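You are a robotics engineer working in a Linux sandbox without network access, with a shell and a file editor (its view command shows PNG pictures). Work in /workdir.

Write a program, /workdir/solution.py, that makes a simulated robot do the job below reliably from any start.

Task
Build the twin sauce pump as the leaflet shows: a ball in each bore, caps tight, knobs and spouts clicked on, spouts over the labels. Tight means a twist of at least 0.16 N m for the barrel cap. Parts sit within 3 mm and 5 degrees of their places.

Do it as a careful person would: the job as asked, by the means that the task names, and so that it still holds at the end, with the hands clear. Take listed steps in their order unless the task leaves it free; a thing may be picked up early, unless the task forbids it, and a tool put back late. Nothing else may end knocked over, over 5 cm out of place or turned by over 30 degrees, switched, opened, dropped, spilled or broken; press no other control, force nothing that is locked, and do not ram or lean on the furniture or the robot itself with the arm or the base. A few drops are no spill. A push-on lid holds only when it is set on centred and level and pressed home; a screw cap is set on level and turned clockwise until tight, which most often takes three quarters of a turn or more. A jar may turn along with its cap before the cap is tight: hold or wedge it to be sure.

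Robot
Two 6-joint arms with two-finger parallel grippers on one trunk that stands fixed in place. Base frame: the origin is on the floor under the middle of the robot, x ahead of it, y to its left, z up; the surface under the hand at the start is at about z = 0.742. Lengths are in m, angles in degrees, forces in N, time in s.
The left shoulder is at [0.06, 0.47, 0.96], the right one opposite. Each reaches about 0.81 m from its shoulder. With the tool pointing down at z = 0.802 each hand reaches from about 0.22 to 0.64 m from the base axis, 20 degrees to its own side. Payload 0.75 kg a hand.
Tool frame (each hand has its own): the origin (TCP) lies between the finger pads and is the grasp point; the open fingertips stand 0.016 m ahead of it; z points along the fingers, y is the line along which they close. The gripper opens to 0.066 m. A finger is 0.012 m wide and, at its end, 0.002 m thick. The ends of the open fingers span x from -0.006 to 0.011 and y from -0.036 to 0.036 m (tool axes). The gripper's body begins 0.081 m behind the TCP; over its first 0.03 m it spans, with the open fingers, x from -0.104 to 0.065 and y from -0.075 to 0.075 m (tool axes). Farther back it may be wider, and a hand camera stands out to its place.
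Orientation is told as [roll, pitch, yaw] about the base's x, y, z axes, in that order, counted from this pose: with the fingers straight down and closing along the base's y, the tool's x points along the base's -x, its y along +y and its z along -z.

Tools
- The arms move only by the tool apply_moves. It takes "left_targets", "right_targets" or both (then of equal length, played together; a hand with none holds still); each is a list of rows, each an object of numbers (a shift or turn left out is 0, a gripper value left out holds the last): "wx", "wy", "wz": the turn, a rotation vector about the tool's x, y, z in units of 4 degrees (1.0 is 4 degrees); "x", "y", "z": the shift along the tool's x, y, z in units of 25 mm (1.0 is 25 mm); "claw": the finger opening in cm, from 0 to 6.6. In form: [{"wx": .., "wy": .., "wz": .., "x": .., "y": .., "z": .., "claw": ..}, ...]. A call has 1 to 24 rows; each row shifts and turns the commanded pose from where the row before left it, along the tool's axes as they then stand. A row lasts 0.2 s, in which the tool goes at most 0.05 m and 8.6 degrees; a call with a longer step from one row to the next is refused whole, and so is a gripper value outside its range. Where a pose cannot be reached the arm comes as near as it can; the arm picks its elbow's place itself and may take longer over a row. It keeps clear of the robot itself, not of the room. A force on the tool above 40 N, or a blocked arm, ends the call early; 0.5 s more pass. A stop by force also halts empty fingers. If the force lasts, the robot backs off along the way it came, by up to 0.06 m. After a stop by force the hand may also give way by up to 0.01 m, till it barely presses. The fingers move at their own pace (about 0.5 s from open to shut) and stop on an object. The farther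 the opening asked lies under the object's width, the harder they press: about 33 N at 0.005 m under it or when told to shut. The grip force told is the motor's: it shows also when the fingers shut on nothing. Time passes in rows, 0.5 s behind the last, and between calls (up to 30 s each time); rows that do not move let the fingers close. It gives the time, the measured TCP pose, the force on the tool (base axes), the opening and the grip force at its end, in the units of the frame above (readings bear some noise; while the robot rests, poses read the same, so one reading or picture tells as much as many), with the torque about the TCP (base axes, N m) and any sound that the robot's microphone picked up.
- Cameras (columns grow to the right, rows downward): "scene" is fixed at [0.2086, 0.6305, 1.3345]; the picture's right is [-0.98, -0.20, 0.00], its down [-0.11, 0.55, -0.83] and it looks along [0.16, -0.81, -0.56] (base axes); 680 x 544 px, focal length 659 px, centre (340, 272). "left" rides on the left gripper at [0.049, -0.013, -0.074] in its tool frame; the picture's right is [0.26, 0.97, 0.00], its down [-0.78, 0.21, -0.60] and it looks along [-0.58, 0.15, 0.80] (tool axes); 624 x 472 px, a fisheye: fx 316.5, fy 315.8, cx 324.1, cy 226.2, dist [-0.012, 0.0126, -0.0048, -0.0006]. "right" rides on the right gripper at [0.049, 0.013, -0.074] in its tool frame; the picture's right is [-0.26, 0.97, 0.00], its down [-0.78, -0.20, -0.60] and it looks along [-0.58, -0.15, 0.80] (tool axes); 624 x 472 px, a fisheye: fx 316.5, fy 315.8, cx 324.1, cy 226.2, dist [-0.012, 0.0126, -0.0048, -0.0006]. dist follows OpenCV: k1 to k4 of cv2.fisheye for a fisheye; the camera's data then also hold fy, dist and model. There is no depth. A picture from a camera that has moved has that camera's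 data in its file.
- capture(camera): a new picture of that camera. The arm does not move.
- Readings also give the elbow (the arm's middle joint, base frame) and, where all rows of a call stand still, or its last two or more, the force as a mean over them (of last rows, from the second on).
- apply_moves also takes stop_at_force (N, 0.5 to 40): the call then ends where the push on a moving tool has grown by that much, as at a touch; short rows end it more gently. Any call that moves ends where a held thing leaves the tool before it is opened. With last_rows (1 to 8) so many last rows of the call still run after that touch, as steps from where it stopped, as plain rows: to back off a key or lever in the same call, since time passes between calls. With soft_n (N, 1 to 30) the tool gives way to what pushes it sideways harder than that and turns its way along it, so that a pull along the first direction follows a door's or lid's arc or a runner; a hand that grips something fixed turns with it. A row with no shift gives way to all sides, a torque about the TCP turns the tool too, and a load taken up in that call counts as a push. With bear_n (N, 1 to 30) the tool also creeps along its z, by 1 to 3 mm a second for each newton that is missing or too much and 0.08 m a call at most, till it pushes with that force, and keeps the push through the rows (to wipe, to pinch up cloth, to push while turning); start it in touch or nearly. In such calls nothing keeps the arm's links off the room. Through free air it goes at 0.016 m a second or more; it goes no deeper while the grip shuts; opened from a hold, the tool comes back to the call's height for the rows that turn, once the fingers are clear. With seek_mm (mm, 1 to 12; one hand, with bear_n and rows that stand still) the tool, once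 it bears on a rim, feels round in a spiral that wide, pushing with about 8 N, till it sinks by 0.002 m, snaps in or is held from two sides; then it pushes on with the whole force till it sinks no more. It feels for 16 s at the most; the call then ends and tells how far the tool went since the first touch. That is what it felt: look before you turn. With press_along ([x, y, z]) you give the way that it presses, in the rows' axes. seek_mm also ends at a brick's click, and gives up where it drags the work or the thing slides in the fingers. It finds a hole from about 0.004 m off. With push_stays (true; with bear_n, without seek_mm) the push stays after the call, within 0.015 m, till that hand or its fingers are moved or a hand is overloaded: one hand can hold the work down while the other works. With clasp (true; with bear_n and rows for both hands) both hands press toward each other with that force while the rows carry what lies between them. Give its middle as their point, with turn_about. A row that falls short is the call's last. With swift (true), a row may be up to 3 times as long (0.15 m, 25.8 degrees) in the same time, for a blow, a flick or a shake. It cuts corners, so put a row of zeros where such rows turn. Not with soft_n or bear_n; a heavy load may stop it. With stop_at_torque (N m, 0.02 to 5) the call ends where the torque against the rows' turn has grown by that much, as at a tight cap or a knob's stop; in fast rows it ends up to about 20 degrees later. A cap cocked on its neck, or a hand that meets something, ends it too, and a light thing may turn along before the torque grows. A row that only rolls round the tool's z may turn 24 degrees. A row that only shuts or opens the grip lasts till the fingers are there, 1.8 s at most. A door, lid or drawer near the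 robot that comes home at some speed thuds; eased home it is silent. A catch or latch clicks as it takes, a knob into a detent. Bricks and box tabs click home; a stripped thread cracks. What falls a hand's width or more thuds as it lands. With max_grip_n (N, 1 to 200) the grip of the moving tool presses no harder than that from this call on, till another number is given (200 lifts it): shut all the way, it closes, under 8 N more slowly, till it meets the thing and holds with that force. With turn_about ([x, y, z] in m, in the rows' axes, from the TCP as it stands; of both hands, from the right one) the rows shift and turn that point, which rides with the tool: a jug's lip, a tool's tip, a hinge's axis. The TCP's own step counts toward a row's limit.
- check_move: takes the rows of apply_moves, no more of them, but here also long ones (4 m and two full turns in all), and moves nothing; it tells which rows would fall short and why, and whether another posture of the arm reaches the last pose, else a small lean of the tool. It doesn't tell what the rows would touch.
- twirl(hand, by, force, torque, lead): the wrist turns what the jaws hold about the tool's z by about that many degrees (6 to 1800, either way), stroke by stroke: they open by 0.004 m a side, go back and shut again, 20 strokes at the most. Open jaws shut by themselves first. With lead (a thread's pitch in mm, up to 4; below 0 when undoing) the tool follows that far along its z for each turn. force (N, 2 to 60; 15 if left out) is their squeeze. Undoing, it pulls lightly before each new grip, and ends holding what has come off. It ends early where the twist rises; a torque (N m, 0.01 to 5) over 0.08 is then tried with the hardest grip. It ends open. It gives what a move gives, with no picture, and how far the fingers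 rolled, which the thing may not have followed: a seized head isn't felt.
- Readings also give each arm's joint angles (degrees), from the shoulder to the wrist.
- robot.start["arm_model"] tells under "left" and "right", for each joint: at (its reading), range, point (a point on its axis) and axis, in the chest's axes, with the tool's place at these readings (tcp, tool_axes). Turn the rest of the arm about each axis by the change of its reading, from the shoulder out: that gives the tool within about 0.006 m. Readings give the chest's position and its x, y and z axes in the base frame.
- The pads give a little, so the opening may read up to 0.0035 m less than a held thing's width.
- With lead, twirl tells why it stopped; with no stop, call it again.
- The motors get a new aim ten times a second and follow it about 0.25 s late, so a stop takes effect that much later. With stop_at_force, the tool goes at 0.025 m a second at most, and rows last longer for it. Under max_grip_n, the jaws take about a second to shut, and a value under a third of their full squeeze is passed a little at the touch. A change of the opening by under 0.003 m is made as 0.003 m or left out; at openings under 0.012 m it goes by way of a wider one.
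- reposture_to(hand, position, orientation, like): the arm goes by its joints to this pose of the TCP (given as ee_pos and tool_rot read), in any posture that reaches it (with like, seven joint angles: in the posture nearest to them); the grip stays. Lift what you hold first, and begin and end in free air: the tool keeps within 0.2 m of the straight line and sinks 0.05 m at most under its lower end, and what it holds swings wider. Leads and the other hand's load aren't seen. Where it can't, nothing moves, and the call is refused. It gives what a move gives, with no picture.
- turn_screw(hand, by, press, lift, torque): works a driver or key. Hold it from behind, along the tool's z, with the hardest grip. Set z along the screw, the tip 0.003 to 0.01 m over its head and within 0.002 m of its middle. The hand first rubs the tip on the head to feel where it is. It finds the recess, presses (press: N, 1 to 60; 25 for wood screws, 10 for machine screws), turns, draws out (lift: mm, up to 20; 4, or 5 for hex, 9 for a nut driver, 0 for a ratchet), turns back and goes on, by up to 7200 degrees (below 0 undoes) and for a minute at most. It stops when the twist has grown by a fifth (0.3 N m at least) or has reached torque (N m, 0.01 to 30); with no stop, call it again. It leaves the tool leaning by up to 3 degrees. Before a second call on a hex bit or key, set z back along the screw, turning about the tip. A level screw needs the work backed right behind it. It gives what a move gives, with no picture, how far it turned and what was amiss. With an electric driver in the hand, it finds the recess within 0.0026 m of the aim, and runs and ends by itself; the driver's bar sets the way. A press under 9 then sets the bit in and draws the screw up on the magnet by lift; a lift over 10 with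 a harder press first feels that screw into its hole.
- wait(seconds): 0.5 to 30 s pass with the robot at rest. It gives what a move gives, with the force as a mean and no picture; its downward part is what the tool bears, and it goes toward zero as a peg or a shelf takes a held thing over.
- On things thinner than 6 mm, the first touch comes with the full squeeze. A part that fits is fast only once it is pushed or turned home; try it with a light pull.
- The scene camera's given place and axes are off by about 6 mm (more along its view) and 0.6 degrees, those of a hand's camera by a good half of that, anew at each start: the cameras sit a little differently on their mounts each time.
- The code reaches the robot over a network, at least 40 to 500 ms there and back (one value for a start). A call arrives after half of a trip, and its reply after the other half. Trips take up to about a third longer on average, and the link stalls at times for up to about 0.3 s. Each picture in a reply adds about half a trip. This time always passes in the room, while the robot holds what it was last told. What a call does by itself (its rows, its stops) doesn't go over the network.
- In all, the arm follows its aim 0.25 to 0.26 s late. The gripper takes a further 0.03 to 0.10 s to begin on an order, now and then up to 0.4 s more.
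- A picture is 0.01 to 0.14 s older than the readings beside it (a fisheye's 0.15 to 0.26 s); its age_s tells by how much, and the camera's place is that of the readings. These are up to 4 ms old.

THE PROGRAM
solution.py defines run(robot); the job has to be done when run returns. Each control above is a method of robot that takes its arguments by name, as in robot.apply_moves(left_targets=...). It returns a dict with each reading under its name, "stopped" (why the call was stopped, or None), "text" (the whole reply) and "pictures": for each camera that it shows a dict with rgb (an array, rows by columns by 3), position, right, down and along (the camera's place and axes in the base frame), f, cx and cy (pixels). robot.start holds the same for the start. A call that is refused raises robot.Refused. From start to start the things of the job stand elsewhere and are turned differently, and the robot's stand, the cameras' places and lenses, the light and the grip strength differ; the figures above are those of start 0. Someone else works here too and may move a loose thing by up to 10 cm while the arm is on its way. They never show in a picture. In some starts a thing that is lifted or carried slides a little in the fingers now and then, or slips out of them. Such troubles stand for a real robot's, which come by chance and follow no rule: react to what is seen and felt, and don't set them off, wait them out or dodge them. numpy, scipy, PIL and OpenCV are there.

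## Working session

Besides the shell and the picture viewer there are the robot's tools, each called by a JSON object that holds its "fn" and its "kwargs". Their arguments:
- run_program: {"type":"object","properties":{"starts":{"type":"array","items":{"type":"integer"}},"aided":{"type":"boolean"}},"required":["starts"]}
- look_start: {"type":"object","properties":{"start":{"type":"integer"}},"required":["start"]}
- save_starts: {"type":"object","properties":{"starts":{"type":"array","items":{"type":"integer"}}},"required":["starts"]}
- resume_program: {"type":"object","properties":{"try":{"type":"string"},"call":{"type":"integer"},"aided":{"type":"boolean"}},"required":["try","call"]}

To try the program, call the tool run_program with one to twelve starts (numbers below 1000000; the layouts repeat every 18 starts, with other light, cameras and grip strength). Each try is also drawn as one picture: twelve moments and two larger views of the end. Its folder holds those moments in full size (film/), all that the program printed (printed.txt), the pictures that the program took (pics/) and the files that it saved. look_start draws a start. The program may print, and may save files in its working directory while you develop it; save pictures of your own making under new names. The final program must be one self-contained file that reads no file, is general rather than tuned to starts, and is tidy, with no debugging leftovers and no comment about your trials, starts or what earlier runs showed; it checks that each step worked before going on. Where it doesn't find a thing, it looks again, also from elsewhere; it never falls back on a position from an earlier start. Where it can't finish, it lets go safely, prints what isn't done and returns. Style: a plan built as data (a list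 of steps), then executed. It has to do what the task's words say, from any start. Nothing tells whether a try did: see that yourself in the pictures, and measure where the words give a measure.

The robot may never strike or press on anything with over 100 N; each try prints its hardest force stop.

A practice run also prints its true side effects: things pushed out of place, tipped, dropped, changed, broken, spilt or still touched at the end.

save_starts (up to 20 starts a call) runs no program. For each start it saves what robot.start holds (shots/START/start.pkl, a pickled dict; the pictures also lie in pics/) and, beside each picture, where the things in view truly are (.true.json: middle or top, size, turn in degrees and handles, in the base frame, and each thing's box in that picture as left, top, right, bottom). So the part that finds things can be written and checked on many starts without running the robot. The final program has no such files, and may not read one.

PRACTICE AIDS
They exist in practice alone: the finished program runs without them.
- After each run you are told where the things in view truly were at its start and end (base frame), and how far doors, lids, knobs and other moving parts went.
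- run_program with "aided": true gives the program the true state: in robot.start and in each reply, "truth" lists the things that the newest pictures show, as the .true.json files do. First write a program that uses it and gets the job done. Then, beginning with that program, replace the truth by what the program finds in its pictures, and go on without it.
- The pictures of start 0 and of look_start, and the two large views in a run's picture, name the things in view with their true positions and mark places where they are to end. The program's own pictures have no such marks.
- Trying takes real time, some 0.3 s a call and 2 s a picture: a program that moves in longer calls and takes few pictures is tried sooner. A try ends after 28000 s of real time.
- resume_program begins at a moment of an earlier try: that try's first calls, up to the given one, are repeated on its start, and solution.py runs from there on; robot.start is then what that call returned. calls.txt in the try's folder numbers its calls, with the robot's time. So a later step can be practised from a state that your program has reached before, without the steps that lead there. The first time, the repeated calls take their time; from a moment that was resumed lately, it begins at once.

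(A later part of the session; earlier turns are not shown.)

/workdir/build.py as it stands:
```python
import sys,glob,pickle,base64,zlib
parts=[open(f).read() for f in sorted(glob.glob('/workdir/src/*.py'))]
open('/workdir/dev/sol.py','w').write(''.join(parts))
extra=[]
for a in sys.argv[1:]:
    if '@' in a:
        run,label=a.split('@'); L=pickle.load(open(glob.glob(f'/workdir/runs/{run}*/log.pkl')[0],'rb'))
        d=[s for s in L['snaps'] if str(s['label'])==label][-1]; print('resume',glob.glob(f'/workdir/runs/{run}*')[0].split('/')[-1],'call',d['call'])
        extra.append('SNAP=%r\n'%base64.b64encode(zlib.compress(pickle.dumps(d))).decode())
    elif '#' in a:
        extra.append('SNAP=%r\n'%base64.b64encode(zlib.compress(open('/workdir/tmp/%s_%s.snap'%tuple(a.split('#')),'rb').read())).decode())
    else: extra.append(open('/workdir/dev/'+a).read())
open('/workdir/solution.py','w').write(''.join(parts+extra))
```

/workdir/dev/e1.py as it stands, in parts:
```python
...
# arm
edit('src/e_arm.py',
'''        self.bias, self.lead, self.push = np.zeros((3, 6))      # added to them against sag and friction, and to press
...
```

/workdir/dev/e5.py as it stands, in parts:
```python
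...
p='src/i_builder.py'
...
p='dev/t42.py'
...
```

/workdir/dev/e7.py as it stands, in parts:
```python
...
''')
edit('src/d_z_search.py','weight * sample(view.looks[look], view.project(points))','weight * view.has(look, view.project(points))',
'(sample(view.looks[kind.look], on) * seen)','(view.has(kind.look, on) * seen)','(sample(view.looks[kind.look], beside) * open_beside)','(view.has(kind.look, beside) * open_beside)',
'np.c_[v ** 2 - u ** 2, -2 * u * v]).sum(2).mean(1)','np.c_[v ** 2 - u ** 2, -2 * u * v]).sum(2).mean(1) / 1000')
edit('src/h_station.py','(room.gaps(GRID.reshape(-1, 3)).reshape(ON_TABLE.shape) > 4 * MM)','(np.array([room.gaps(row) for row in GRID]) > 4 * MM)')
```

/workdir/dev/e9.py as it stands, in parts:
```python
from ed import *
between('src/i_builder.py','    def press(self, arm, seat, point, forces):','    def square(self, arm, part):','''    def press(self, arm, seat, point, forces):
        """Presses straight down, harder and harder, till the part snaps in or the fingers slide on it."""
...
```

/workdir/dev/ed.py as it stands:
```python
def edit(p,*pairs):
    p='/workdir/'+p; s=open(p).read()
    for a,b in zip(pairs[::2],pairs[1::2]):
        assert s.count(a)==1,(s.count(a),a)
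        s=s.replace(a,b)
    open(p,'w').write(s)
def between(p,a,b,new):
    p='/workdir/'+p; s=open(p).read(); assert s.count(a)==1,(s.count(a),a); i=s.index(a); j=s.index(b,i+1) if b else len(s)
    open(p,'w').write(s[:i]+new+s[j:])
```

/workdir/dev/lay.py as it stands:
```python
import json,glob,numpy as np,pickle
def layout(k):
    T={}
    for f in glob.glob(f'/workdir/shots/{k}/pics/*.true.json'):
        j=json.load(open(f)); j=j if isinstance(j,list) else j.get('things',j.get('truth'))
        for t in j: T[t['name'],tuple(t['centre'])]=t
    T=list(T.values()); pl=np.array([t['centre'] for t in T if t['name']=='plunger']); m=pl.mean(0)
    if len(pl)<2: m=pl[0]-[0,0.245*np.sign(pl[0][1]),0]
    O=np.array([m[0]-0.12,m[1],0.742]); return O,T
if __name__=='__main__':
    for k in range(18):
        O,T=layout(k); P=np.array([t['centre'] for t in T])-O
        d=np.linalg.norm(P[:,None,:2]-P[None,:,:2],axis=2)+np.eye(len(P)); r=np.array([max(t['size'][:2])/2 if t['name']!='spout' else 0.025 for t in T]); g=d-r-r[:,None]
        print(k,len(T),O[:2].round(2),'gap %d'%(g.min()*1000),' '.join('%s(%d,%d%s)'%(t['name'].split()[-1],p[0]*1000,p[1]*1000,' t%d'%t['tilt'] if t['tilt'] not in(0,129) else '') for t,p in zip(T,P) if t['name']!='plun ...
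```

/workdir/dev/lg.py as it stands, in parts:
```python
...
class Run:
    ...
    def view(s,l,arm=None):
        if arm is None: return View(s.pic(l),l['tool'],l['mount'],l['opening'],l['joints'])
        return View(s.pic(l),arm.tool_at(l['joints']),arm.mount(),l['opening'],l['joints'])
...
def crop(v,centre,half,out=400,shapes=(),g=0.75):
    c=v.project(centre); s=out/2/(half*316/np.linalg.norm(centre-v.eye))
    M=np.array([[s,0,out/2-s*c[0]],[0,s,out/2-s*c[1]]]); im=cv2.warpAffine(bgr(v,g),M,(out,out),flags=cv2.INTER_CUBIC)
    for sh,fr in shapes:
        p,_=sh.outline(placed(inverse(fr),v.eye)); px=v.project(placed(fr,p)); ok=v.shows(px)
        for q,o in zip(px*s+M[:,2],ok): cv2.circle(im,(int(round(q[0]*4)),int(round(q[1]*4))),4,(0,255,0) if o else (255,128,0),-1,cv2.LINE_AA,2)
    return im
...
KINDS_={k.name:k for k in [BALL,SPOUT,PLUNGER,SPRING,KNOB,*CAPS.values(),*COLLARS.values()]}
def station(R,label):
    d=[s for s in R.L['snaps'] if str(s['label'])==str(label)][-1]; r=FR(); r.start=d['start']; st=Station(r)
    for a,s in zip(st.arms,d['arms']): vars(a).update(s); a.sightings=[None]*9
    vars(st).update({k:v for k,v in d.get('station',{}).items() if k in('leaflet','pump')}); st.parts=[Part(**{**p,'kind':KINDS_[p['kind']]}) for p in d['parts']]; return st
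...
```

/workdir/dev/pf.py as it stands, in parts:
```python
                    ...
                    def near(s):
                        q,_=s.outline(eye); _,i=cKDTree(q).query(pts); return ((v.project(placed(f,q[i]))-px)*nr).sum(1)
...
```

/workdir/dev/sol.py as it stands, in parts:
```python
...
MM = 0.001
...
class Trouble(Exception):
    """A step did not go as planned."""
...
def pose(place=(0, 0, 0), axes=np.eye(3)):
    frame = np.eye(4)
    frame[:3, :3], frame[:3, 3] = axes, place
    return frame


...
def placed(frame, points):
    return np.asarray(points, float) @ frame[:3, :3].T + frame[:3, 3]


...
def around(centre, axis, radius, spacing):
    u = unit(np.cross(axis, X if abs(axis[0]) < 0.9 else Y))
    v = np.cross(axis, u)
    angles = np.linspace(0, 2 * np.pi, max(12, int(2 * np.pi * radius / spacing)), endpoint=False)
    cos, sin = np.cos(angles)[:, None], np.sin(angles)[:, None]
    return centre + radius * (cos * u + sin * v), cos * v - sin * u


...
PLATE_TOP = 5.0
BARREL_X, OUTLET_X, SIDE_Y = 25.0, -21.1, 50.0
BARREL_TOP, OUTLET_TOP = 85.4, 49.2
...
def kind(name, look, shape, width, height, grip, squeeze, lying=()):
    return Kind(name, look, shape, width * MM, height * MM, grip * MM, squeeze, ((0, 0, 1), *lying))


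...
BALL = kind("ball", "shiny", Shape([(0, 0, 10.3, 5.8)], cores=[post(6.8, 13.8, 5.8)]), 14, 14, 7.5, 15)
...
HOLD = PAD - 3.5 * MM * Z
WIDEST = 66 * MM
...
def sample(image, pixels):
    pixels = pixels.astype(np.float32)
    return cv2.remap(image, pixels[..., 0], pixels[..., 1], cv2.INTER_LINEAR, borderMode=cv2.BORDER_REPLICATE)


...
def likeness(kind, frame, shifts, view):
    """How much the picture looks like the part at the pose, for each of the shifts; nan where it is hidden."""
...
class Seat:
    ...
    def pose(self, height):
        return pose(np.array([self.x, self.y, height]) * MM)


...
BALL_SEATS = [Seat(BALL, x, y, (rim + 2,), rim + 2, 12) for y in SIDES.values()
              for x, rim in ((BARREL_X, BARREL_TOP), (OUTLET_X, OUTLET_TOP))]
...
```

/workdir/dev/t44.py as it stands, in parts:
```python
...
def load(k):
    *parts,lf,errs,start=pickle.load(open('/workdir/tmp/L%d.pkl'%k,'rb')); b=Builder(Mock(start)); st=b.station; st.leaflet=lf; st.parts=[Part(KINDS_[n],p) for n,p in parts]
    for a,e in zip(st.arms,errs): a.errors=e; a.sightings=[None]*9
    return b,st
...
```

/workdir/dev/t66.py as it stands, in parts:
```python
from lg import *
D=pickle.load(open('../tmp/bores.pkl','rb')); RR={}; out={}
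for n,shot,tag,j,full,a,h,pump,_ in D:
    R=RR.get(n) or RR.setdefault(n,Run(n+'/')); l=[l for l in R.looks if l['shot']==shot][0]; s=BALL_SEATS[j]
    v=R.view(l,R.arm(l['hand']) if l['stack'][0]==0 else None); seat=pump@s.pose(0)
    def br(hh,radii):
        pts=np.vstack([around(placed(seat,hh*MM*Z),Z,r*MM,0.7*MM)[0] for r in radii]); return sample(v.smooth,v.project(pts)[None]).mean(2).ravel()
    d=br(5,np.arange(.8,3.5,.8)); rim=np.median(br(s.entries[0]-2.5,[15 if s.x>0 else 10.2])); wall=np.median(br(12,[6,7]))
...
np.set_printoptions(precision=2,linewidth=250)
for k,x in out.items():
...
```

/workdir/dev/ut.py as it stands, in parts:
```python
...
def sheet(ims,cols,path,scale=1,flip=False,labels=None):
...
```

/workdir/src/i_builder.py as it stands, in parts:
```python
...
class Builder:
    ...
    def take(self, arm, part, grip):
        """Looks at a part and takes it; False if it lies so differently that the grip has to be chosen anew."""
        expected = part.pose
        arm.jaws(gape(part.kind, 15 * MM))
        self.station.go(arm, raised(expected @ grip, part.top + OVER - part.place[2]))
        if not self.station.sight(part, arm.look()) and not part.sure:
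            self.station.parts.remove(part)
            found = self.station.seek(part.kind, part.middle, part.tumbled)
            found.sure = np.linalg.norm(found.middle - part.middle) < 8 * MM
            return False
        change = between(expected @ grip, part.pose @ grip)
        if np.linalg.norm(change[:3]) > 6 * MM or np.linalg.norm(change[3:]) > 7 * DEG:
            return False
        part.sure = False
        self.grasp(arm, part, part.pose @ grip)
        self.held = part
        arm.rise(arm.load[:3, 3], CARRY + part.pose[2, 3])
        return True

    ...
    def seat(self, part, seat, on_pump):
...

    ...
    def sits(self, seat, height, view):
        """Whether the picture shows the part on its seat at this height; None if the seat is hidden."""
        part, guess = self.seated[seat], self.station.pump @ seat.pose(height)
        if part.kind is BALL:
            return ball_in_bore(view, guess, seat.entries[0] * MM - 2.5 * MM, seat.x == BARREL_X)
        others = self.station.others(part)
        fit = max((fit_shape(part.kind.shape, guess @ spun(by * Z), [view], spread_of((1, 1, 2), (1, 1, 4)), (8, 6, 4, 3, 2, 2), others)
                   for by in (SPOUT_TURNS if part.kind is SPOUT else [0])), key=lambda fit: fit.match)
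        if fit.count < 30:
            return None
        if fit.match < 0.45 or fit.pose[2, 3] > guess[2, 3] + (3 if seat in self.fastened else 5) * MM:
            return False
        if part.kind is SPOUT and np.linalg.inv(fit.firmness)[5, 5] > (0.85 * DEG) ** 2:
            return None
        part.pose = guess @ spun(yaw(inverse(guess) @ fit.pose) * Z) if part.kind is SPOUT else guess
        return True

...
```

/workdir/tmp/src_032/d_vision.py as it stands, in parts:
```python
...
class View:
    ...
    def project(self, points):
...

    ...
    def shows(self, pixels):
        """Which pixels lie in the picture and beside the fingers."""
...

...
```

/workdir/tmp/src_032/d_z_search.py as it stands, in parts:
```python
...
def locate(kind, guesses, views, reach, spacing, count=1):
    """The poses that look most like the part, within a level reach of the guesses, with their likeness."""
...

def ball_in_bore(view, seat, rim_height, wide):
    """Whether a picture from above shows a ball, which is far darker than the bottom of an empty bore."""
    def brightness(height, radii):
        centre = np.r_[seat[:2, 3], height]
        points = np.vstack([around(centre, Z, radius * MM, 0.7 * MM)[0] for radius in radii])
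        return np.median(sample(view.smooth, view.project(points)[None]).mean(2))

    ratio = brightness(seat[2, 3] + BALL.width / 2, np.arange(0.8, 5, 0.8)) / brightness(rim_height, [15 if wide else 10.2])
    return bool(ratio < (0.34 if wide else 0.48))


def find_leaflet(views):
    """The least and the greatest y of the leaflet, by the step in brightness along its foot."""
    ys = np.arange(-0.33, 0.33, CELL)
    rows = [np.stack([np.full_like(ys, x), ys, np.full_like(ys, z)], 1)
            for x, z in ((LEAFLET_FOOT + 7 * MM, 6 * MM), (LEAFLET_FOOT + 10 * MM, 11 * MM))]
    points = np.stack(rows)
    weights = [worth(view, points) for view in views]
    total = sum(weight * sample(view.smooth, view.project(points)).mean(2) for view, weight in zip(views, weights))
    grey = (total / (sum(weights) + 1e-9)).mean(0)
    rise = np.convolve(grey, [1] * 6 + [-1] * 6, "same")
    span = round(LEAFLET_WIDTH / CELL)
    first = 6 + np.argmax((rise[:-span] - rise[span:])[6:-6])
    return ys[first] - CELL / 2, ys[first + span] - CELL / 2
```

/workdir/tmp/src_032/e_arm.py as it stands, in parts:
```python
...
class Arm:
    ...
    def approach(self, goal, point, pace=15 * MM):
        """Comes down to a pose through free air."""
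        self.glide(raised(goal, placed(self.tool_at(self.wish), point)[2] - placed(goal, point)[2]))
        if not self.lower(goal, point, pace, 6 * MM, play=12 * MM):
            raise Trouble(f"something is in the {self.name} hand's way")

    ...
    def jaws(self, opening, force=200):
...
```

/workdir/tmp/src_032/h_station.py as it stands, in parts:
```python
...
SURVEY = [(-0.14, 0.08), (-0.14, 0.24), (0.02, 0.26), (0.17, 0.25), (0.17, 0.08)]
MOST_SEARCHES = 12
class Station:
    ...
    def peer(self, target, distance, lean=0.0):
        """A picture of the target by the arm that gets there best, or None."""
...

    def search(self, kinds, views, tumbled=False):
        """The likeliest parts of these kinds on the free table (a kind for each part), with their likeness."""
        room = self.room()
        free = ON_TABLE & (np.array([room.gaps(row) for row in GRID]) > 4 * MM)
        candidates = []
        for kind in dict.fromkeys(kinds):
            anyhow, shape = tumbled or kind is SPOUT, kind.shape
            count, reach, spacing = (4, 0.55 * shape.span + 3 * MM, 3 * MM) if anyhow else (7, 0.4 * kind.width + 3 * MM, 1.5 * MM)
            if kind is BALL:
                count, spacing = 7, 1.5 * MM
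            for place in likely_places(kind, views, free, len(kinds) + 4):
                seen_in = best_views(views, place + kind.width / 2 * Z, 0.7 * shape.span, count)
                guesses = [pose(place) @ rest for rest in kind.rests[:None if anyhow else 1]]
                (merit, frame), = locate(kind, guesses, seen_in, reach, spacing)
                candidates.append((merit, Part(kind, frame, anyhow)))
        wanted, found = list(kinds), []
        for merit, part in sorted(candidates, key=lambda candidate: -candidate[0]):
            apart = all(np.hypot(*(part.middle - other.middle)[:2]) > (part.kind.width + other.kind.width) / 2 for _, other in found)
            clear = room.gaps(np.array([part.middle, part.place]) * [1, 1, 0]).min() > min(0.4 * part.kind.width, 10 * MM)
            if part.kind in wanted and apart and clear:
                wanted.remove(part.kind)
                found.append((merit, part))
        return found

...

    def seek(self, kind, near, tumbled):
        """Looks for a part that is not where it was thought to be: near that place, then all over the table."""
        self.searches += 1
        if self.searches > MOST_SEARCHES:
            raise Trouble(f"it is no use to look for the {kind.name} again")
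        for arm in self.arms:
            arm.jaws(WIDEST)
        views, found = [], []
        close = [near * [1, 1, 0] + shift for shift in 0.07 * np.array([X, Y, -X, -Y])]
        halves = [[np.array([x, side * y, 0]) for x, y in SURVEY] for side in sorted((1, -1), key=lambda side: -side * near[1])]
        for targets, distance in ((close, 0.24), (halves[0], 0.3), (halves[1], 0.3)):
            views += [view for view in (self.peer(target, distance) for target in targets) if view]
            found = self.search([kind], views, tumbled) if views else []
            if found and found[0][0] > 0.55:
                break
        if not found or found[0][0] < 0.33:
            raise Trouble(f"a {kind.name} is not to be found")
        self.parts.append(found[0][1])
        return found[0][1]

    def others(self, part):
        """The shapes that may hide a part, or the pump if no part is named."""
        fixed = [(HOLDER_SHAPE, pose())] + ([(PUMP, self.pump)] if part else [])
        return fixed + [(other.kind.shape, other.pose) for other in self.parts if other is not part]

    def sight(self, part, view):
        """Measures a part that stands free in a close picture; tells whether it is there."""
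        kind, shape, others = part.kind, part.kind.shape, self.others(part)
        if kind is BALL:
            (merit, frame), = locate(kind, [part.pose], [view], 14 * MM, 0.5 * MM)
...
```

```bash
cd /workdir/dev && cat s6.py; python3 s6.py 032_start16 032_start15 032_start5; python3 - <<'E'
from lg import *
R=Run('032_start16/'); O,T=lay.layout(16)
print([((np.array(t['centre'])-O)/MM).round()[:2] for t in T if 'ball' in t['name']])
last=None
for l in R.looks:
    b=[(p[:2,3]/MM).round().tolist()+[q] for a,p,q in l['parts'] if a=='ball']
    if b!=last: print(l['call'],l['shot'],l['stack'],b)
    last=b
E
```

```text
# survey errors from snapshots
from lg import *
import sys
for n in sys.argv[1:]:
    R=Run(n+'/'); k=int(n.split('start')[1])%18; O,T=lay.layout(k); d=R.L['snaps'][0]; out=[]
    for p in d['parts']:
        q=Part(KINDS_[p['kind']],p['pose']); nm=p['kind'].split()[-1]
        t=min([t for t in T if t['name'].split()[-1]==nm],key=lambda t:np.linalg.norm(np.array(t['centre'])-O-q.middle)); e=np.hypot(*(q.middle-np.array(t['centre'])+O)[:2])/MM
        if e>3: out.append('%s %.0f'%(nm,e))
    print(n,len(d['parts']),out)
032_start16 16 []
032_start15 16 ['spout 3']
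032_start5 16 []
[array([-88., 196.]), array([116., -96.]), array([  52., -167.]), array([99., 88.])]
3 1 (0, 'get_ready', 'survey', 'calibrate', 'find_pump') []
68 31 (1, 'set_on', 'insert', 'fetch', 'carry_out', 'take') [[116.0, -96.0, False], [52.0, -166.0, False], [99.0, 88.0, False], [-88.0, 195.0, False]]
80 32 (1, 'set_on', 'insert', 'hover', 'measure') [[116.0, -96.0, False], [52.0, -166.0, False], [99.0, 88.0, False], [-88.0, 197.0, False]]
91 33 (1, 'set_on', 'check', 'confirm', 'peer_down') [[116.0, -96.0, False], [52.0, -166.0, False], [99.0, 88.0, False], [25.0, 50.0, True]]
93 34 (1, 'set_on', 'check', 'confirm', 'peer_down') [[116.0, -96.0, False], [52.0, -166.0, False], [99.0, 88.0, False], [26.0, 48.0, True]]
97 35 (2, 'set_on', 'insert', 'fetch', 'carry_out', 'take') [[116.0, -96.0, False], [52.0, -166.0, False], [99.0, 88.0, False], [25.0, 49.0, True]]
110 36 (2, 'set_on', 'insert', 'hover', 'measure') [[116.0, -96.0, False], [52.0, -166.0, False], [100.0, 88.0, False], [25.0, 49.0, True]]
121 37 (2, 'set_on', 'check', 'confirm', 'peer_down') [[116.0, -96.0, False], [52.0, -166.0, False], [-21.0, 50.0, True], [25.0, 50.0, True]]
123 38 (2, 'set_on', 'check', 'confirm', 'peer_down') [[116.0, -96.0, False], [52.0, -166.0, False], [-21.0, 50.0, True], [25.0, 49.0, True]]
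127 39 (2, 'set_on', 'check', 'seek', 'peer') [[116.0, -96.0, False], [52.0, -166.0, False], [-21.0, 50.0, True], [25.0, 50.0, True]]
136 43 (2, 'recover', 'review_pump', 'peer') [[116.0, -96.0, False], [52.0, -166.0, False], [25.0, 50.0, True], [-186.0, -171.0, False]]
163 46 (2, 'set_on', 'check', 'confirm', 'peer_down') [[-21.0, 50.0, True], [52.0, -166.0, False], [25.0, 50.0, True], [-186.0, -171.0, False]]
170 48 (3, 'set_on', 'insert', 'fetch', 'carry_out', 'take', 'seek', 'peer') [[-21.0, 50.0, True], [52.0, -166.0, False], [25.0, 50.0, True]]
217 64 (3, 'set_on', 'insert', 'hover', 'measure') [[-21.0, 50.0, True], [52.0, -167.0, False], [25.0, 50.0, True]]
229 65 (3, 'set_on', 'check', 'confirm', 'peer_down') [[-21.0, 50.0, True], [25.0, -50.0, True], [25.0, 50.0, True]]
243 70 (4, 'recover', 'review_pump', 'peer') [[-21.0, 50.0, True], [25.0, -50.0, True], [25.0, 50.0, True], [-188.0, -168.0, False]]
```

```bash
cd /workdir/dev && python3 - <<'E'
from lg import *
R=Run('032_start16/'); ims=[]; lab=[]
for s in (39,40,41,42,47,66,67,68,69):
    l=[l for l in R.looks if l['shot']==s][0]; v=R.view(l); c=np.array([-0.186,-0.171,0.007])
    if v.shows(v.project(c[None]))[0]:
        ims.append(crop(v,c,0.06,300)); lab.append('%d %s d%.2f %.2f'%(s,l['hand'],np.linalg.norm(v.eye-c),likeness(BALL,pose(c*[1,1,0]),np.zeros((1,3)),v)[0]))
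ut.sheet(ims,5,'/workdir/tmp/a.png',labels=lab)
E
cat ../src/d_vision.py
```

```text
# ---------------------------------------------------------------------------------------------
# Pictures and the fitting of shapes to them
# ---------------------------------------------------------------------------------------------

class View:
    """A picture of a hand's fisheye camera, with the camera's pose in the station frame."""

    def __init__(self, picture, tool, mount, opening, joints=None):
        self.picture, self.joints = picture, joints
        self.rgb = np.ascontiguousarray(picture["rgb"])
        self.focal = np.array([picture["f"], picture["fy"]])
        self.centre = np.array([picture["cx"], picture["cy"]])
        self.lens = np.r_[np.asarray(picture["dist"])[::-1], 1]
        self.opening = opening
        self.locate(tool, mount)

    def locate(self, tool, mount):
        self.tool, self.camera = tool, tool @ mount
        self.eye = self.camera[:3, 3]
        clear = np.zeros(self.rgb.shape[:2], np.uint8)
        cv2.circle(clear, tuple(int(c) for c in self.centre), int(0.98 * self.focal[0]), 1, -1)
        for side in (-1, 1):
            for corners in (FINGER_TIP + FINGER_SHANK, FINGER_SHANK + FINGER_ROOT):
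                corners = finger(corners, self.opening, side)
                self.paint(clear, placed(tool, corners), 0)
        self.clear = cv2.erode(clear, np.ones((7, 7)), borderValue=0) > 0

    @property
    @lru_cache(maxsize=2)
    def smooth(self):
        return blurred(self.rgb.astype(np.float32) / 255, 0.8)

    @cached_property
    def grain(self):
        """The edges as vectors at twice their angle, spread over about 1.5 mm (in thousandths)."""
        across, down = (cv2.Sobel(np.sqrt(self.smooth + 0.02), -1, *order) / 8 for order in ((1, 0), (0, 1)))
        field = np.dstack([(across ** 2 - down ** 2).sum(2), (2 * across * down).sum(2)])
        field /= (across ** 2 + down ** 2).sum(2, keepdims=True) + 0.012 ** 2
        spread = np.clip(1.3 * MM * self.focal[0] / self.eye[2], 1, 3)
        return (1000 * np.hypot(1, spread / 2) * blurred(field, spread)).astype(np.int16)

    @cached_property
    def looks(self):
        """For each look of a part, how much each pixel has it (0 to 255)."""
        red, yellow = colours(self.rgb)
        grey = self.smooth.mean(2)
        small = cv2.resize(self.rgb, None, fx=0.25, fy=0.25, interpolation=cv2.INTER_AREA).mean(2).astype(np.uint8)
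        reach = int(np.clip(0.012 * self.focal[0] / self.eye[2], 8, 30))
        ground = cv2.resize(cv2.medianBlur(small, 2 * reach + 1), grey.shape[::-1]).astype(np.float32) / 255 + 0.02
        plain = ~(red | yellow)
        glare = self.smooth[..., :2].min(2) > 0.92
        pale = np.clip(0.35 + 4 * (self.smooth[..., 1] - self.smooth[..., 2]), 0, 1)
        detail = np.abs(grey - cv2.medianBlur(grey, 5)) + 0.5 * np.abs(grey - blurred(grey, 1.5))
        looks = {"red": red, "yellow": np.maximum(yellow, glare * pale),
                 "light": plain * np.clip((grey / ground - 1.1) / 0.4, 0, 1),
                 "dark": plain * np.clip((0.95 - grey / ground) / 0.25, 0, 1),
                 "shiny": np.clip((blurred(detail, 1.2) / np.sqrt(ground) - 0.008) / 0.03, 0, 1)}
        return {name: blurred((255.0 * look).astype(np.uint8), 0.8) for name, look in looks.items()}

    def has(self, look, pixels):
        """How much these pixels have a look (0 to 1)."""
        return sample(self.looks[look], pixels) / 255

    def paint(self, mask, corners, value):
        """Fills the picture of the convex body with these corners."""
        shares = np.linspace(0, 1, 9)[:, None, None, None]
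        pixels = self.project(shares * corners[:, None] + (1 - shares) * corners[None]).reshape(-1, 2)
        cv2.fillConvexPoly(mask, cv2.convexHull(np.round(pixels).astype(np.int32)), value)

    def project(self, points):
        local = (np.asarray(points) - self.eye) @ self.camera[:3, :3]
        radius = np.hypot(local[..., 0], local[..., 1]) + 1e-12
        off_axis = np.minimum(np.arctan2(radius, local[..., 2]), 1.5)
        bent = off_axis * np.polyval(self.lens, off_axis ** 2)
        return local[..., :2] * (bent / radius)[..., None] * self.focal + self.centre

    def rays(self, pixels):
        flat = (np.asarray(pixels, float) - self.centre) / self.focal
        bent = np.linalg.norm(flat, axis=-1, keepdims=True)
        off_axis = bent
        for _ in range(4):
            off_axis = bent / np.polyval(self.lens, off_axis ** 2)
        return np.concatenate([unit(flat) * np.sin(off_axis), np.cos(off_axis)], -1) @ self.camera[:3, :3].T

    def shows(self, pixels):
        """Which pixels lie in the picture and beside the fingers."""
        height, width = self.clear.shape
        index = np.clip(np.round(pixels).astype(int), 0, [width - 1, height - 1])
        return self.clear[index[..., 1], index[..., 0]]

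    def edges(self, pixels, normals, reach):
        """How far along each normal the nearest strong edge lies (pixels), and its strength."""
        steps = np.arange(-reach - 1, reach + 1.01, 0.5)
        line = pixels[:, None] + steps[:, None] * normals[:, None]
        sideways = (normals[:, ::-1] * [-1, 1])[:, None]
        profile = sum(sample(self.smooth, line + shift * sideways) for shift in (-1.5, 0, 1.5)) / 3
        slope = np.linalg.norm(profile[:, 2:] - profile[:, :-2], axis=2)
        slope /= np.sqrt(profile[:, 1:-1].mean(2) + 0.05)
        inner = slope[:, 1:-1]
        peaks = (inner >= slope[:, :-2]) & (inner > slope[:, 2:])
        merit = np.sqrt(inner) * peaks * np.exp(-(steps[2:-2] / reach) ** 2)
        best, rows = merit.argmax(1), np.arange(len(pixels))
        before, top, after = (slope[rows, best + k] for k in range(3))
        offset = steps[best + 2] + 0.25 * (before - after) / np.minimum(before - 2 * top + after, -1e-9)
        return np.clip(offset, -reach, reach), top * peaks[rows, best]


def blurred(image, spread):
    return cv2.GaussianBlur(image, (0, 0), spread)


def sample(image, pixels):
    pixels = pixels.astype(np.float32)
    return cv2.remap(image, pixels[..., 0], pixels[..., 1], cv2.INTER_LINEAR, borderMode=cv2.BORDER_REPLICATE)


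@dataclass
class Fit:
    pose: np.ndarray
    firmness: np.ndarray    # the inverse covariance of a step from the pose
    match: float            # the share of the visible outline that lies on an edge
    count: int              # how many points of the outline are visible


def visible_outline(shape, frame, view, others):
    points, tangents = shape.outline(placed(inverse(frame), view.eye))
    world = placed(frame, points)
    _, sideways, ahead = placed(inverse(view.tool), world).T
    seen = view.shows(view.project(world)) | ((np.abs(sideways) < view.opening / 2 + 1.5 * MM) & (ahead < PAD[2]))
    for other, place in others:
        back = inverse(place)
        seen &= ~other.hides(placed(back, world), placed(back, view.eye), 0.7 * MM)
    return points[seen], tangents[seen]


def edge_errors(view, frame, points, tangents, reach):
    """The edges' offsets in pixels, their weights, and the offsets' change with a step of the pose."""
    world = placed(frame, points)
    pixels = view.project(world)
    slopes = np.stack([view.project(world + 1e-5 * axis) - pixels for axis in frame[:3, :3].T], -1) / 1e-5
    normals = unit(np.einsum("nij,nj->ni", slopes, tangents))[:, ::-1] * [-1, 1]
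    offsets, strength = view.edges(pixels, normals, reach)
    pull = np.einsum("ni,nij->nj", normals, slopes)
    return offsets, np.clip((strength - 0.015) / 0.07, 0, 1), np.hstack([pull, np.cross(points, pull)])


def fit_outline(outline, guess, views, spread, reaches):
    """Moves the guess till the outline lies on edges. The spread says how far it is likely off."""
    steps = np.diag(spread) if np.ndim(spread) == 1 else spread
    frame, prior = guess, np.linalg.inv(steps @ steps.T)
    firmness, match, count = prior, 0.0, 0
    for reach in reaches:
        visible = [(view, *outline(frame, view)) for view in views]
        found = [edge_errors(view, frame, points, tangents, reach) for view, points, tangents in visible if len(points)]
        if not found:
            return Fit(frame, prior, 0.0, 0)
        offsets, trust, slopes = (np.concatenate(column) for column in zip(*found))
        drift, step, scale = between(guess, frame), np.zeros(6), max(reach / 5, 0.45)
        for widen in (3, 2, 1, 1, 1):
            weights = trust / (1 + ((offsets - slopes @ step) / (scale * widen)) ** 2) / (2 * scale) ** 2
            firmness = prior + slopes.T @ (weights[:, None] * slopes)
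            step = np.linalg.solve(firmness, slopes.T @ (weights * offsets) - prior @ drift)
        frame = frame @ nudge(step)
        match, count = np.mean((np.abs(offsets - slopes @ step) < 0.8) & (trust > 0.1)), len(offsets)
    return Fit(frame, firmness, match, count)


def fit_shape(shape, guess, views, spread, reaches=(6, 4, 3, 2), others=()):
    return fit_outline(lambda frame, view: visible_outline(shape, frame, view, others), guess, views, spread, reaches)


def spread_of(shift_mm, turn_degrees):
    return np.r_[np.broadcast_to(shift_mm, 3) * MM, np.broadcast_to(turn_degrees, 3) * DEG]


def spread_about(frame, pivot, spread):
    """A spread that is given along and about the axes of a pivot, as steps of the frame."""
    pivot = inverse(frame) @ pivot
    axes = pivot[:3, :3]
    return np.block([[axes, np.cross(pivot[:3, 3], axes.T).T], [0 * axes, axes]]) * spread


def fit_fingers(pictures, mount):
    """Finds the open fingers, which stay in place in pictures taken from different poses."""
    blend = np.mean([picture["rgb"] for picture in pictures], axis=0).astype(np.uint8)
    view = View({**pictures[0], "rgb": blend}, pose(), mount, WIDEST)
    edges = [along(*finger(edge, WIDEST, side), 2 * MM) for edge in FINGER_EDGES for side in (-1, 1)]
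    points, tangents = (np.vstack(column) for column in zip(*edges))
    grey = blurred(np.sqrt(view.smooth.mean(2)), 1.5)
    slope = np.dstack([cv2.Sobel(grey, -1, 1, 0), cv2.Sobel(grey, -1, 0, 1)])
    normals = unit(view.project(points + MM * tangents) - view.project(points))[:, ::-1] * [-1, 1]
    steps = np.arange(-11, 11.1, 1) * MM
    shifts = np.stack(np.meshgrid(steps, steps, steps), -1).reshape(-1, 3)
    merits = np.sqrt(np.abs((sample(slope, view.project(points + shifts[:, None])) * normals).sum(2))).mean(1)
    fits = [fit_outline(lambda frame, view: (points, tangents), pose(shift), [view], spread_of(5, 0.4), (6, 4, 3, 2, 2))
            for shift in shifts[np.argsort(-merits)[:12]]]
    return max(fits, key=lambda fit: fit.match)


def colours(rgb):
    """Masks of the red and of the yellow pixels."""
    hue, saturation, value = np.moveaxis(cv2.cvtColor(rgb, cv2.COLOR_RGB2HSV), -1, 0)
    red = ((hue < 9) | (hue > 168)) & (saturation > 85) & (value > 60)
    yellow = (hue > 15) & (hue < 36) & (saturation > 85) & (value > 80)
    return red, yellow


def find_labels(view, centre, span, headings):
    """Searches round the centre for the pump's two labels; gives a merit and the pump's pose."""
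    masks = [cv2.morphologyEx(mask.astype(np.uint8), cv2.MORPH_CLOSE, np.ones((5, 5))).astype(np.float32)
             for mask in colours(view.rgb)]
    cell = 2 * MM
    x, y = np.meshgrid(np.arange(-7, 8) * cell, np.arange(-48, 49) * cell, indexing="ij")
    inside = (np.abs(x) < 7.4 * MM) & (np.abs(y) > LABEL[2] * MM) & (np.abs(y) < LABEL[3] * MM)
    patterns = [(np.where(inside, 1, -0.7) * (side * y > 0) / inside.sum() * 2).astype(np.float32) for side in (1, -1)]
    xs, ys = np.arange(-span, span, cell), np.arange(-span - 0.1, span + 0.1, cell)
    grid = np.stack(np.meshgrid(xs, ys, [0], indexing="ij"), -1)[:, :, 0]
    best = (0, None)
    for heading in headings:
        for height in (-12 * MM, 0, 12 * MM):
            plane = pose(centre + height * Z, turn(heading * Z))
            pixels = view.project(placed(plane, grid))
            red, yellow = (np.maximum(cv2.matchTemplate(sample(mask, pixels) * view.shows(pixels), pattern, cv2.TM_CCORR), 0)
                           for mask, pattern in zip(masks, patterns))
            merit = np.sqrt(red * yellow)
            i, j = np.unravel_index(merit.argmax(), merit.shape)
            if merit[i, j] > best[0]:
                middle = np.array([(LABEL[0] + LABEL[1]) / 2, 0, LABEL[4]]) * MM
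                best = (merit[i, j], plane @ pose(grid[i + 7, j + 48] - middle))
    return best
```

View /workdir/tmp/a.png

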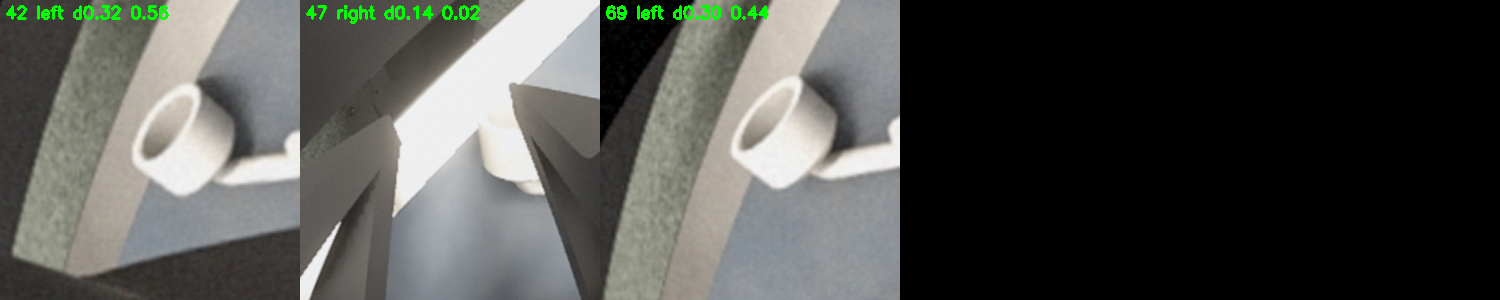

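```bash
cd /workdir/dev && cat > e10.py <<'E'
from ed import *
between('src/d_z_search.py','def ball_in_bore(','def find_leaflet(','''def ball_in_bore(view, bore, rim_height, rim_radius):
    """Whether a picture from above shows a ball: the bottom of an empty bore is as bright as its rim."""
    def brightness(height, radii):
        points = np.vstack([around(placed(bore, height * Z), Z, radius, 0.7 * MM)[0] for radius in radii])
        return sample(view.smooth, view.project(points)[None]).mean(2)

    bottom = brightness(PLATE_TOP * MM, np.arange(0.8, 3.5, 0.8) * MM)
    return bool(np.quantile(bottom, 0.25) < 0.68 * np.median(brightness(rim_height, [rim_radius])))


''')
edit('src/i_builder.py','''            return ball_in_bore(view, guess, seat.entries[0] * MM - 2.5 * MM, seat.x == BARREL_X)
''','''            rim = (BARREL_TOP, 15) if seat.x == BARREL_X else (OUTLET_TOP, 10.2)
            return ball_in_bore(view, self.station.pump @ seat.pose(0), *np.array(rim) * MM)
''','''            found = self.station.seek(part.kind, part.middle, part.tumbled)
            found.sure = np.linalg.norm(found.middle - part.middle) < 8 * MM
            return False
''','''            self.station.seek(part.kind, part.middle, part.tumbled)
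            return False
''')
between('src/h_station.py','    def seek(self, kind, near, tumbled):','    def others(self, part):','''    def seek(self, kind, near, tumbled):
        """Looks for a part that is not where it was thought to be: near that place, then all over the table.

        A find counts once a close look bears it out, or if it lies at that very place again.
        """
        self.searches += 1
        if self.searches > MOST_SEARCHES:
            raise Trouble(f"it is no use to look for the {kind.name} again")
        for arm in self.arms:
            arm.jaws(WIDEST)
        views, doubtful = [], []
        close = [near * [1, 1, 0] + shift for shift in 0.07 * np.array([X, Y, -X, -Y])]
        halves = [[np.array([x, side * y, 0]) for x, y in SURVEY] for side in sorted((1, -1), key=lambda side: -side * near[1])]
        for targets, distance, least in ((close, 0.24, 0.45), (halves[0], 0.3, 0.45), (halves[1], 0.3, 0.25)):
            views += filter(None, [self.peer(target, distance) for target in targets])
            for _ in range(3):
                found = self.search([kind], views, tumbled, besides=doubtful) if views else []
                if not found or found[0][0] < least:
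                    break
                part = found[0][1]
                self.parts.append(part)
                view = self.peer(part.middle, 0.15) or self.peer(part.middle, 0.21)
                part.sure = np.linalg.norm(part.middle - near) < 8 * MM
                if (view and self.sight(part, view)) or part.sure:
                    return
                doubtful.append(self.parts.pop())
        raise Trouble(f"a {kind.name} is not to be found")

''')
edit('src/h_station.py','''    def search(self, kinds, views, tumbled=False):
        """The likeliest parts of these kinds on the free table (a kind for each part), with their likeness."""
        room = self.room()
''','''    def search(self, kinds, views, tumbled=False, besides=()):
        """The likeliest parts of these kinds on the free table (a kind for each part), with their likeness."""
        room = self.room(planned=besides)
''')
edit('src/e_arm.py','''pace, 6 * MM, play=12 * MM)''','''pace, 10 * MM, play=8 * MM)''')
E
python3 e10.py; cd ..; python3 build.py; grep -n "seek(" src/*.py; cat dev/t42.py; cd dev; python3 - <<'E'
# margins of the close looks
from lg import *
import os
M={}
for n in sorted(os.listdir('../runs')):
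    if n[:3] not in('031','032') or not os.path.exists('../runs/%s/log.pkl'%n): continue
    R=Run(n+'/')
    for l in R.looks:
        if l['tag']=='take':
            hold=placed(l['tool'],HOLD); a,p,q=min([x for x in l['parts'] if not x[2]],key=lambda x:np.hypot(*(placed(x[1],KINDS_[x[0]].grip*Z)-hold)[:2]))
            if a=='ball': m=locate(BALL,[p],[R.view(l)],14*MM,0.5*MM)[0][0]
            else: m=max([f['match'] for f in R.L['fits'] if f['shot']==l['shot'] and f['name']!='pump'],default=0)
            M.setdefault(a.split()[-1],[]).append(m)
np.set_printoptions(precision=2)
for k,v in M.items(): print(k,len(v),np.sort(v)[:10],np.median(v).round(2))
E
```

```text
src/h_station.py:197:    def seek(self, kind, near, tumbled):
src/i_builder.py:75:            self.station.seek(part.kind, part.middle, part.tumbled)
src/i_builder.py:194:            station.seek(lost.kind, place, tumbled=True)
src/i_builder.py:236:                self.station.seek(seat.kind, self.station.pump[:3, 3], tumbled=True)
src/i_builder.py:461:                station.seek(BALL, part.middle, tumbled=False)
# dry run on a kinematic mock
from sol import *
import sol,pickle,sys,time,os
np.set_printoptions(precision=1,suppress=True,linewidth=200)
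KINDS_={k.name:k for k in [BALL,SPOUT,PLUNGER,SPRING,KNOB,*CAPS.values(),*COLLARS.values()]}
class Mock:
    class Refused(Exception): pass
    def __init__(s,start): s.start=start; s.n=0; s.rows=0; s.pics=0
def send(self,path,opening=None,rest=2,**o):
    self.robot.n+=1; self.robot.rows+=len(path)+rest
    for q in path: self.joints=np.clip(self.joints,q-DEAD_BAND,q+DEAD_BAND); self.aim=self.links(q)[-1]
    if opening is not None: self.opening=opening
Arm.send=send
def look(self): self.robot.pics+=1; return 1
Arm.look=look; Arm.bear=lambda s,p,f: setattr(s,'snapped',True)
Station.sight=lambda s,p,v: True; Station.track_pump=lambda s,v:True; Builder.sits=lambda s,*a:True; Builder.holds=lambda s,a,p:True
sol.fit_shape=lambda sh,g,*a,**k: Fit(g,np.eye(6)*1e9,1,100)
def shut(self,arm,part): arm.opening=part.kind.width; arm.load=inverse(arm.tool)@part.pose
Builder.shut=shut
LOG=[]
FAIL=set()
def measure(s,arm,part,base=None):
    arm.look()
    if 'fail' in sys.argv[0:1]+[os.environ.get('F','')] and part.kind.name not in FAIL: FAIL.add(part.kind.name); raise Trouble('test')
Builder.measure=measure
_c=Builder.carry_out
def carry(self,part,move):
    q=[move.arm.joints_for(t)[2]/DEG for t in(move.taking,move.setting)]; l=[angle(t[:3,2],-Z)/DEG for t in(move.taking,move.setting)]; far=np.hypot(*(move.setting[:2,3]-[0,0]))
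    pump=abs(move.setting[0,3])<0.06 and abs(move.setting[1,3])<0.09
    if move.cost>2.5 or not pump: LOG.append('%s%s(%d,%d)%s c%.1f l%d/%d e%d/%d k%.0f'%(move.arm.name[0].upper(),part.kind.name.split()[-1],*part.place[:2]/MM,'' if pump else '>(%d,%d)'%tuple(move.setting[:2,3]/MM),move.cost,*l,*q,self.station.room(part).clearance(move.taking,gape(part.kind))/MM))
    return _c(self,part,move)
Builder.carry_out=carry
_r=Builder.roll_up
def roll(self,arm,part): _r(self,arm,part); part.pose=levelled(part.pose)@spun(np.random.uniform(-1,1)*Z)
Builder.roll_up=roll
_s=Builder.stroke
def stroke(self,arm,axis,span):
    self.tt=getattr(self,'tt',0)
    if self.tt==0: LOG.append('screw %s l%d n%d'%(arm.name[0],angle(arm.tool[:3,2],-Z)/DEG+.5,span/DEG/15+.5))
    left=720*DEG-self.tt; arm.torque=0
    turned,_=_s(self,arm,axis,min(span,left)); self.tt+=turned
    if self.tt>719*DEG: self.tt=0; return turned,True
    return turned,False
Builder.stroke=stroke
for k in map(int,sys.argv[1:]):
    *parts,lf,errs,start=pickle.load(open('/workdir/tmp/L%d.pkl'%k,'rb')); r=Mock(start); b=Builder(r); st=b.station; st.leaflet=lf; st.parts=[Part(KINDS_[n],p) for n,p in parts]; np.random.seed(k)
    for a,e in zip(st.arms,errs): a.errors=e; a.sightings=[None]*9; a.joints=a.wish=a.joints_for(pointing(a.base*[1,1,0]+[0.21,-a.side*0.05,0.28],0))
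    LOG.clear(); t0=time.time(); ok=all(carry_through(b,s) for s in PLAN[1:])
    if not ok:
        seat=[s for s in SEATS if s not in b.seated][0]; p=b.loose(seat)[0]; room=st.room(p); print('   part',p.place/MM,p.tilt/DEG,np.arctan2(-p.pose[1,2],-p.pose[0,2])/DEG,'leaflet',np.array(lf)/MM,[(q.kind.name,((q.place-p.place)[:2]/MM).round().tolist()) for q in st.parts if 0<np.linalg.norm(q.place-p.place)<0.08])
        for nm,S in(('take',Site.of(room,p)),('seat',b.site(room,seat))):
          for a in st.arms:
            o=[]
            for l in LEANS:
                T=[S.tool(j,l) for j in range(24) if S.misfit(S.tool(j,l))<np.inf]; T=[t for t in T if min(a.slack(t),a.slack(raised(t,S.rise)))>0]
                if T: o.append('%d:%d f%.1f c%.0f'%(round(l/DEG),len(T),fingers_at(T[0],p.kind.width)[:,2].min()/MM,max(min(room.clearance(t,gape(p.kind)),room.clearance(raised(t,S.rise),gape(p.kind,15*MM))-4*MM) for t in T)/MM))
            print('   ',nm,a.name,' '.join(o))
    print(k,ok,'pump',(-st.arms[0].base[:2]+[0.06,0.47]).round(2).tolist(),'calls',r.n,'rows',r.rows,'pics',r.pics,'t%.0f'%(time.time()-t0),'; '.join(LOG),flush=True)
ball 53 [0.18 0.71 0.74 0.77 0.78 0.78 0.85 0.85 0.87 0.9 ] 0.96
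spout 85 [0.08 0.72 0.73 0.73 0.76 0.77 0.77 0.77 0.77 0.78] 0.87
plunger 22 [0.59 0.61 0.66 0.68 0.68 0.68 0.69 0.69 0.72 0.72] 0.73
cap 24 [0.75 0.75 0.76 0.78 0.79 0.8  0.81 0.82 0.82 0.83] 0.83
spring 22 [0.67 0.67 0.69 0.69 0.7  0.74 0.77 0.77 0.79 0.79] 0.8
collar 26 [0.   0.44 0.75 0.76 0.76 0.77 0.77 0.77 0.78 0.78] 0.82
knob 24 [0.13 0.45 0.82 0.83 0.84 0.85 0.85 0.86 0.86 0.86] 0.87
```

```bash
cd /workdir/dev && python3 - <<'E'
from lg import *
D=pickle.load(open('../tmp/bores.pkl','rb')); RR={}; bad=[]
for n,shot,tag,j,full,a,h,pump,_ in D:
    R=RR.get(n) or RR.setdefault(n,Run(n+'/')); l=[l for l in R.looks if l['shot']==shot][0]; s=BALL_SEATS[j]
    v=R.view(l,R.arm(l['hand']) if l['stack'][0]==0 else None); rim = (BARREL_TOP, 15) if s.x == BARREL_X else (OUTLET_TOP, 10.2)
    if ball_in_bore(v,pump@s.pose(0),*np.array(rim)*MM)!=full: bad.append((n,shot,tag,full,round(h,2)))
print(bad)
E
python3 t42.py 5 16 | cut -c1-250; cd ..; python3 build.py hook.py
```

```text
[('030_start2', 10, 'cal', False, np.float64(0.24)), ('030_start2', 31, 'peer', False, np.float64(0.22))]
5 True pump [0.49, 0.05] calls 782 rows 3547 pics 87 t39 Lball(167,222) c11.7 l41/10 e38/46 k1; Lball(-171,-105) c2.9 l10/26 e50/42 k23; Lspout(-21,211)>(-79,252) c1.0 l33/42 e48/62 k20; Lspout(-177,43)>(6,216) c2.2 l40/35 e95/57 k11; Lcollar(109,2)>
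16 True pump [0.39, 0.01] calls 672 rows 3251 pics 74 t26 Lspout(-152,28)>(-2,191) c11.7 l14/14 e69/101 k11; Lspout(0,194)>(-8,248) c0.8 l40/35 e55/70 k12; Rspout(-166,-150)>(-125,-119) c1.3 l40/35 e102/72 k16; screw l l0 n20; screw r l0 n21
```

```bash
cd /workdir/dev && sed -i 's/out.setdefault((full,j%2),\[\]).append(.*/out.setdefault((full,j%2),[]).append((np.quantile(d,.25)\/rim,np.max(d)\/np.quantile(d,.25),np.quantile(d,.25)**2\/rim\/np.max(d),np.quantile(d,.25)**2\/rim\/np.quantile(d,.9)))/' t66.py && python3 t66.py
```

```text
empty o
   [0.48 0.77 0.79 0.89 0.91 0.93 0.97 0.98 0.99 0.99 0.99 0.99 0.99 0.99 1.   1.   1.   1.   1.   1.01 1.01 1.01 1.01 1.01 1.01 1.01 1.01 1.01 1.02 1.02 1.02 1.02]
   [1.02 1.02 1.02 1.02 1.02 1.02 1.02 1.02 1.02 1.03 1.03 1.04 1.04 1.04 1.04 1.04 1.04 1.04 1.05 1.05 1.05 1.05 1.05 1.06 1.06 1.06 1.06 1.07 1.08 1.1  1.12 1.98]
   [0.24 0.69 0.75 0.82 0.83 0.86 0.91 0.93 0.93 0.94 0.94 0.95 0.95 0.95 0.96 0.97 0.97 0.97 0.97 0.97 0.97 0.97 0.98 0.98 0.99 0.99 0.99 0.99 0.99 0.99 0.99 1.  ]
   [0.31 0.7  0.76 0.83 0.84 0.87 0.92 0.93 0.94 0.94 0.94 0.95 0.95 0.96 0.96 0.97 0.97 0.97 0.97 0.97 0.97 0.97 0.98 0.98 0.99 0.99 0.99 0.99 0.99 1.   1.   1.  ]
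full o
   [0.22 0.26 0.26 0.27 0.29 0.3  0.34 0.35 0.35 0.35 0.36 0.37 0.37 0.38 0.38 0.38 0.39 0.39 0.39 0.39 0.4  0.41 0.41 0.42 0.42 0.43 0.43 0.44 0.45 0.45 0.45 0.46 0.48 0.52 0.52]
   [1.53 1.6  1.75 1.92 1.93 1.93 1.94 1.95 1.96 1.96 1.99 2.02 2.03 2.05 2.07 2.08 2.08 2.11 2.12 2.15 2.16 2.2  2.23 2.23 2.25 2.26 2.29 2.29 2.39 2.44 2.45 2.46 2.53 2.72 2.97]
   [0.09 0.09 0.09 0.12 0.12 0.14 0.15 0.15 0.15 0.15 0.16 0.16 0.16 0.17 0.17 0.17 0.18 0.18 0.19 0.19 0.19 0.2  0.2  0.21 0.21 0.21 0.21 0.21 0.23 0.23 0.23 0.24 0.28 0.32 0.34]
   [0.12 0.13 0.14 0.15 0.17 0.17 0.17 0.18 0.19 0.19 0.19 0.19 0.2  0.2  0.21 0.21 0.21 0.21 0.21 0.22 0.22 0.23 0.24 0.24 0.25 0.25 0.25 0.26 0.27 0.27 0.28 0.29 0.31 0.36 0.38]
empty b
   [0.53]
   [1.03]
   [0.52]
   [0.52]
full b
   [0.19 0.19 0.22 0.22 0.23 0.23 0.24 0.24 0.25 0.26 0.26 0.26 0.27 0.28 0.29 0.29 0.29 0.29 0.29 0.29 0.29 0.29 0.3  0.3  0.3  0.31 0.32 0.35 0.37]
   [1.73 1.75 1.86 2.09 2.33 2.34 2.36 2.39 2.39 2.4  2.42 2.48 2.55 2.57 2.63 2.63 2.64 2.65 2.65 2.67 2.69 2.75 2.8  2.82 2.85 3.04 3.21 3.24 3.32]
   [0.06 0.07 0.07 0.07 0.08 0.09 0.09 0.1  0.1  0.1  0.1  0.1  0.11 0.11 0.11 0.11 0.11 0.11 0.11 0.12 0.12 0.12 0.12 0.13 0.13 0.13 0.13 0.19 0.21]
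   [0.09 0.1  0.1  0.1  0.1  0.11 0.12 0.12 0.12 0.13 0.13 0.13 0.14 0.14 0.14 0.14 0.14 0.14 0.14 0.14 0.15 0.15 0.15 0.15 0.16 0.16 0.18 0.22 0.23]
```

```bash
cd /workdir/dev && python3 - <<'E'
from ed import *
edit('src/d_z_search.py','''"""Whether a picture from above shows a ball: the bottom of an empty bore is as bright as its rim."""''','''"""Whether a picture from above shows a ball, dark with glints. An empty bore's bottom is evenly bright."""''',
'''    return bool(np.quantile(bottom, 0.25) < 0.68 * np.median(brightness(rim_height, [rim_radius])))''',
'''    return bool(np.quantile(bottom, 0.25) < min(0.72 * np.median(brightness(rim_height, [rim_radius])), 0.8 * bottom.max()))''')
E
cd ..; python3 build.py hook.py
```

```text
(no output)
```

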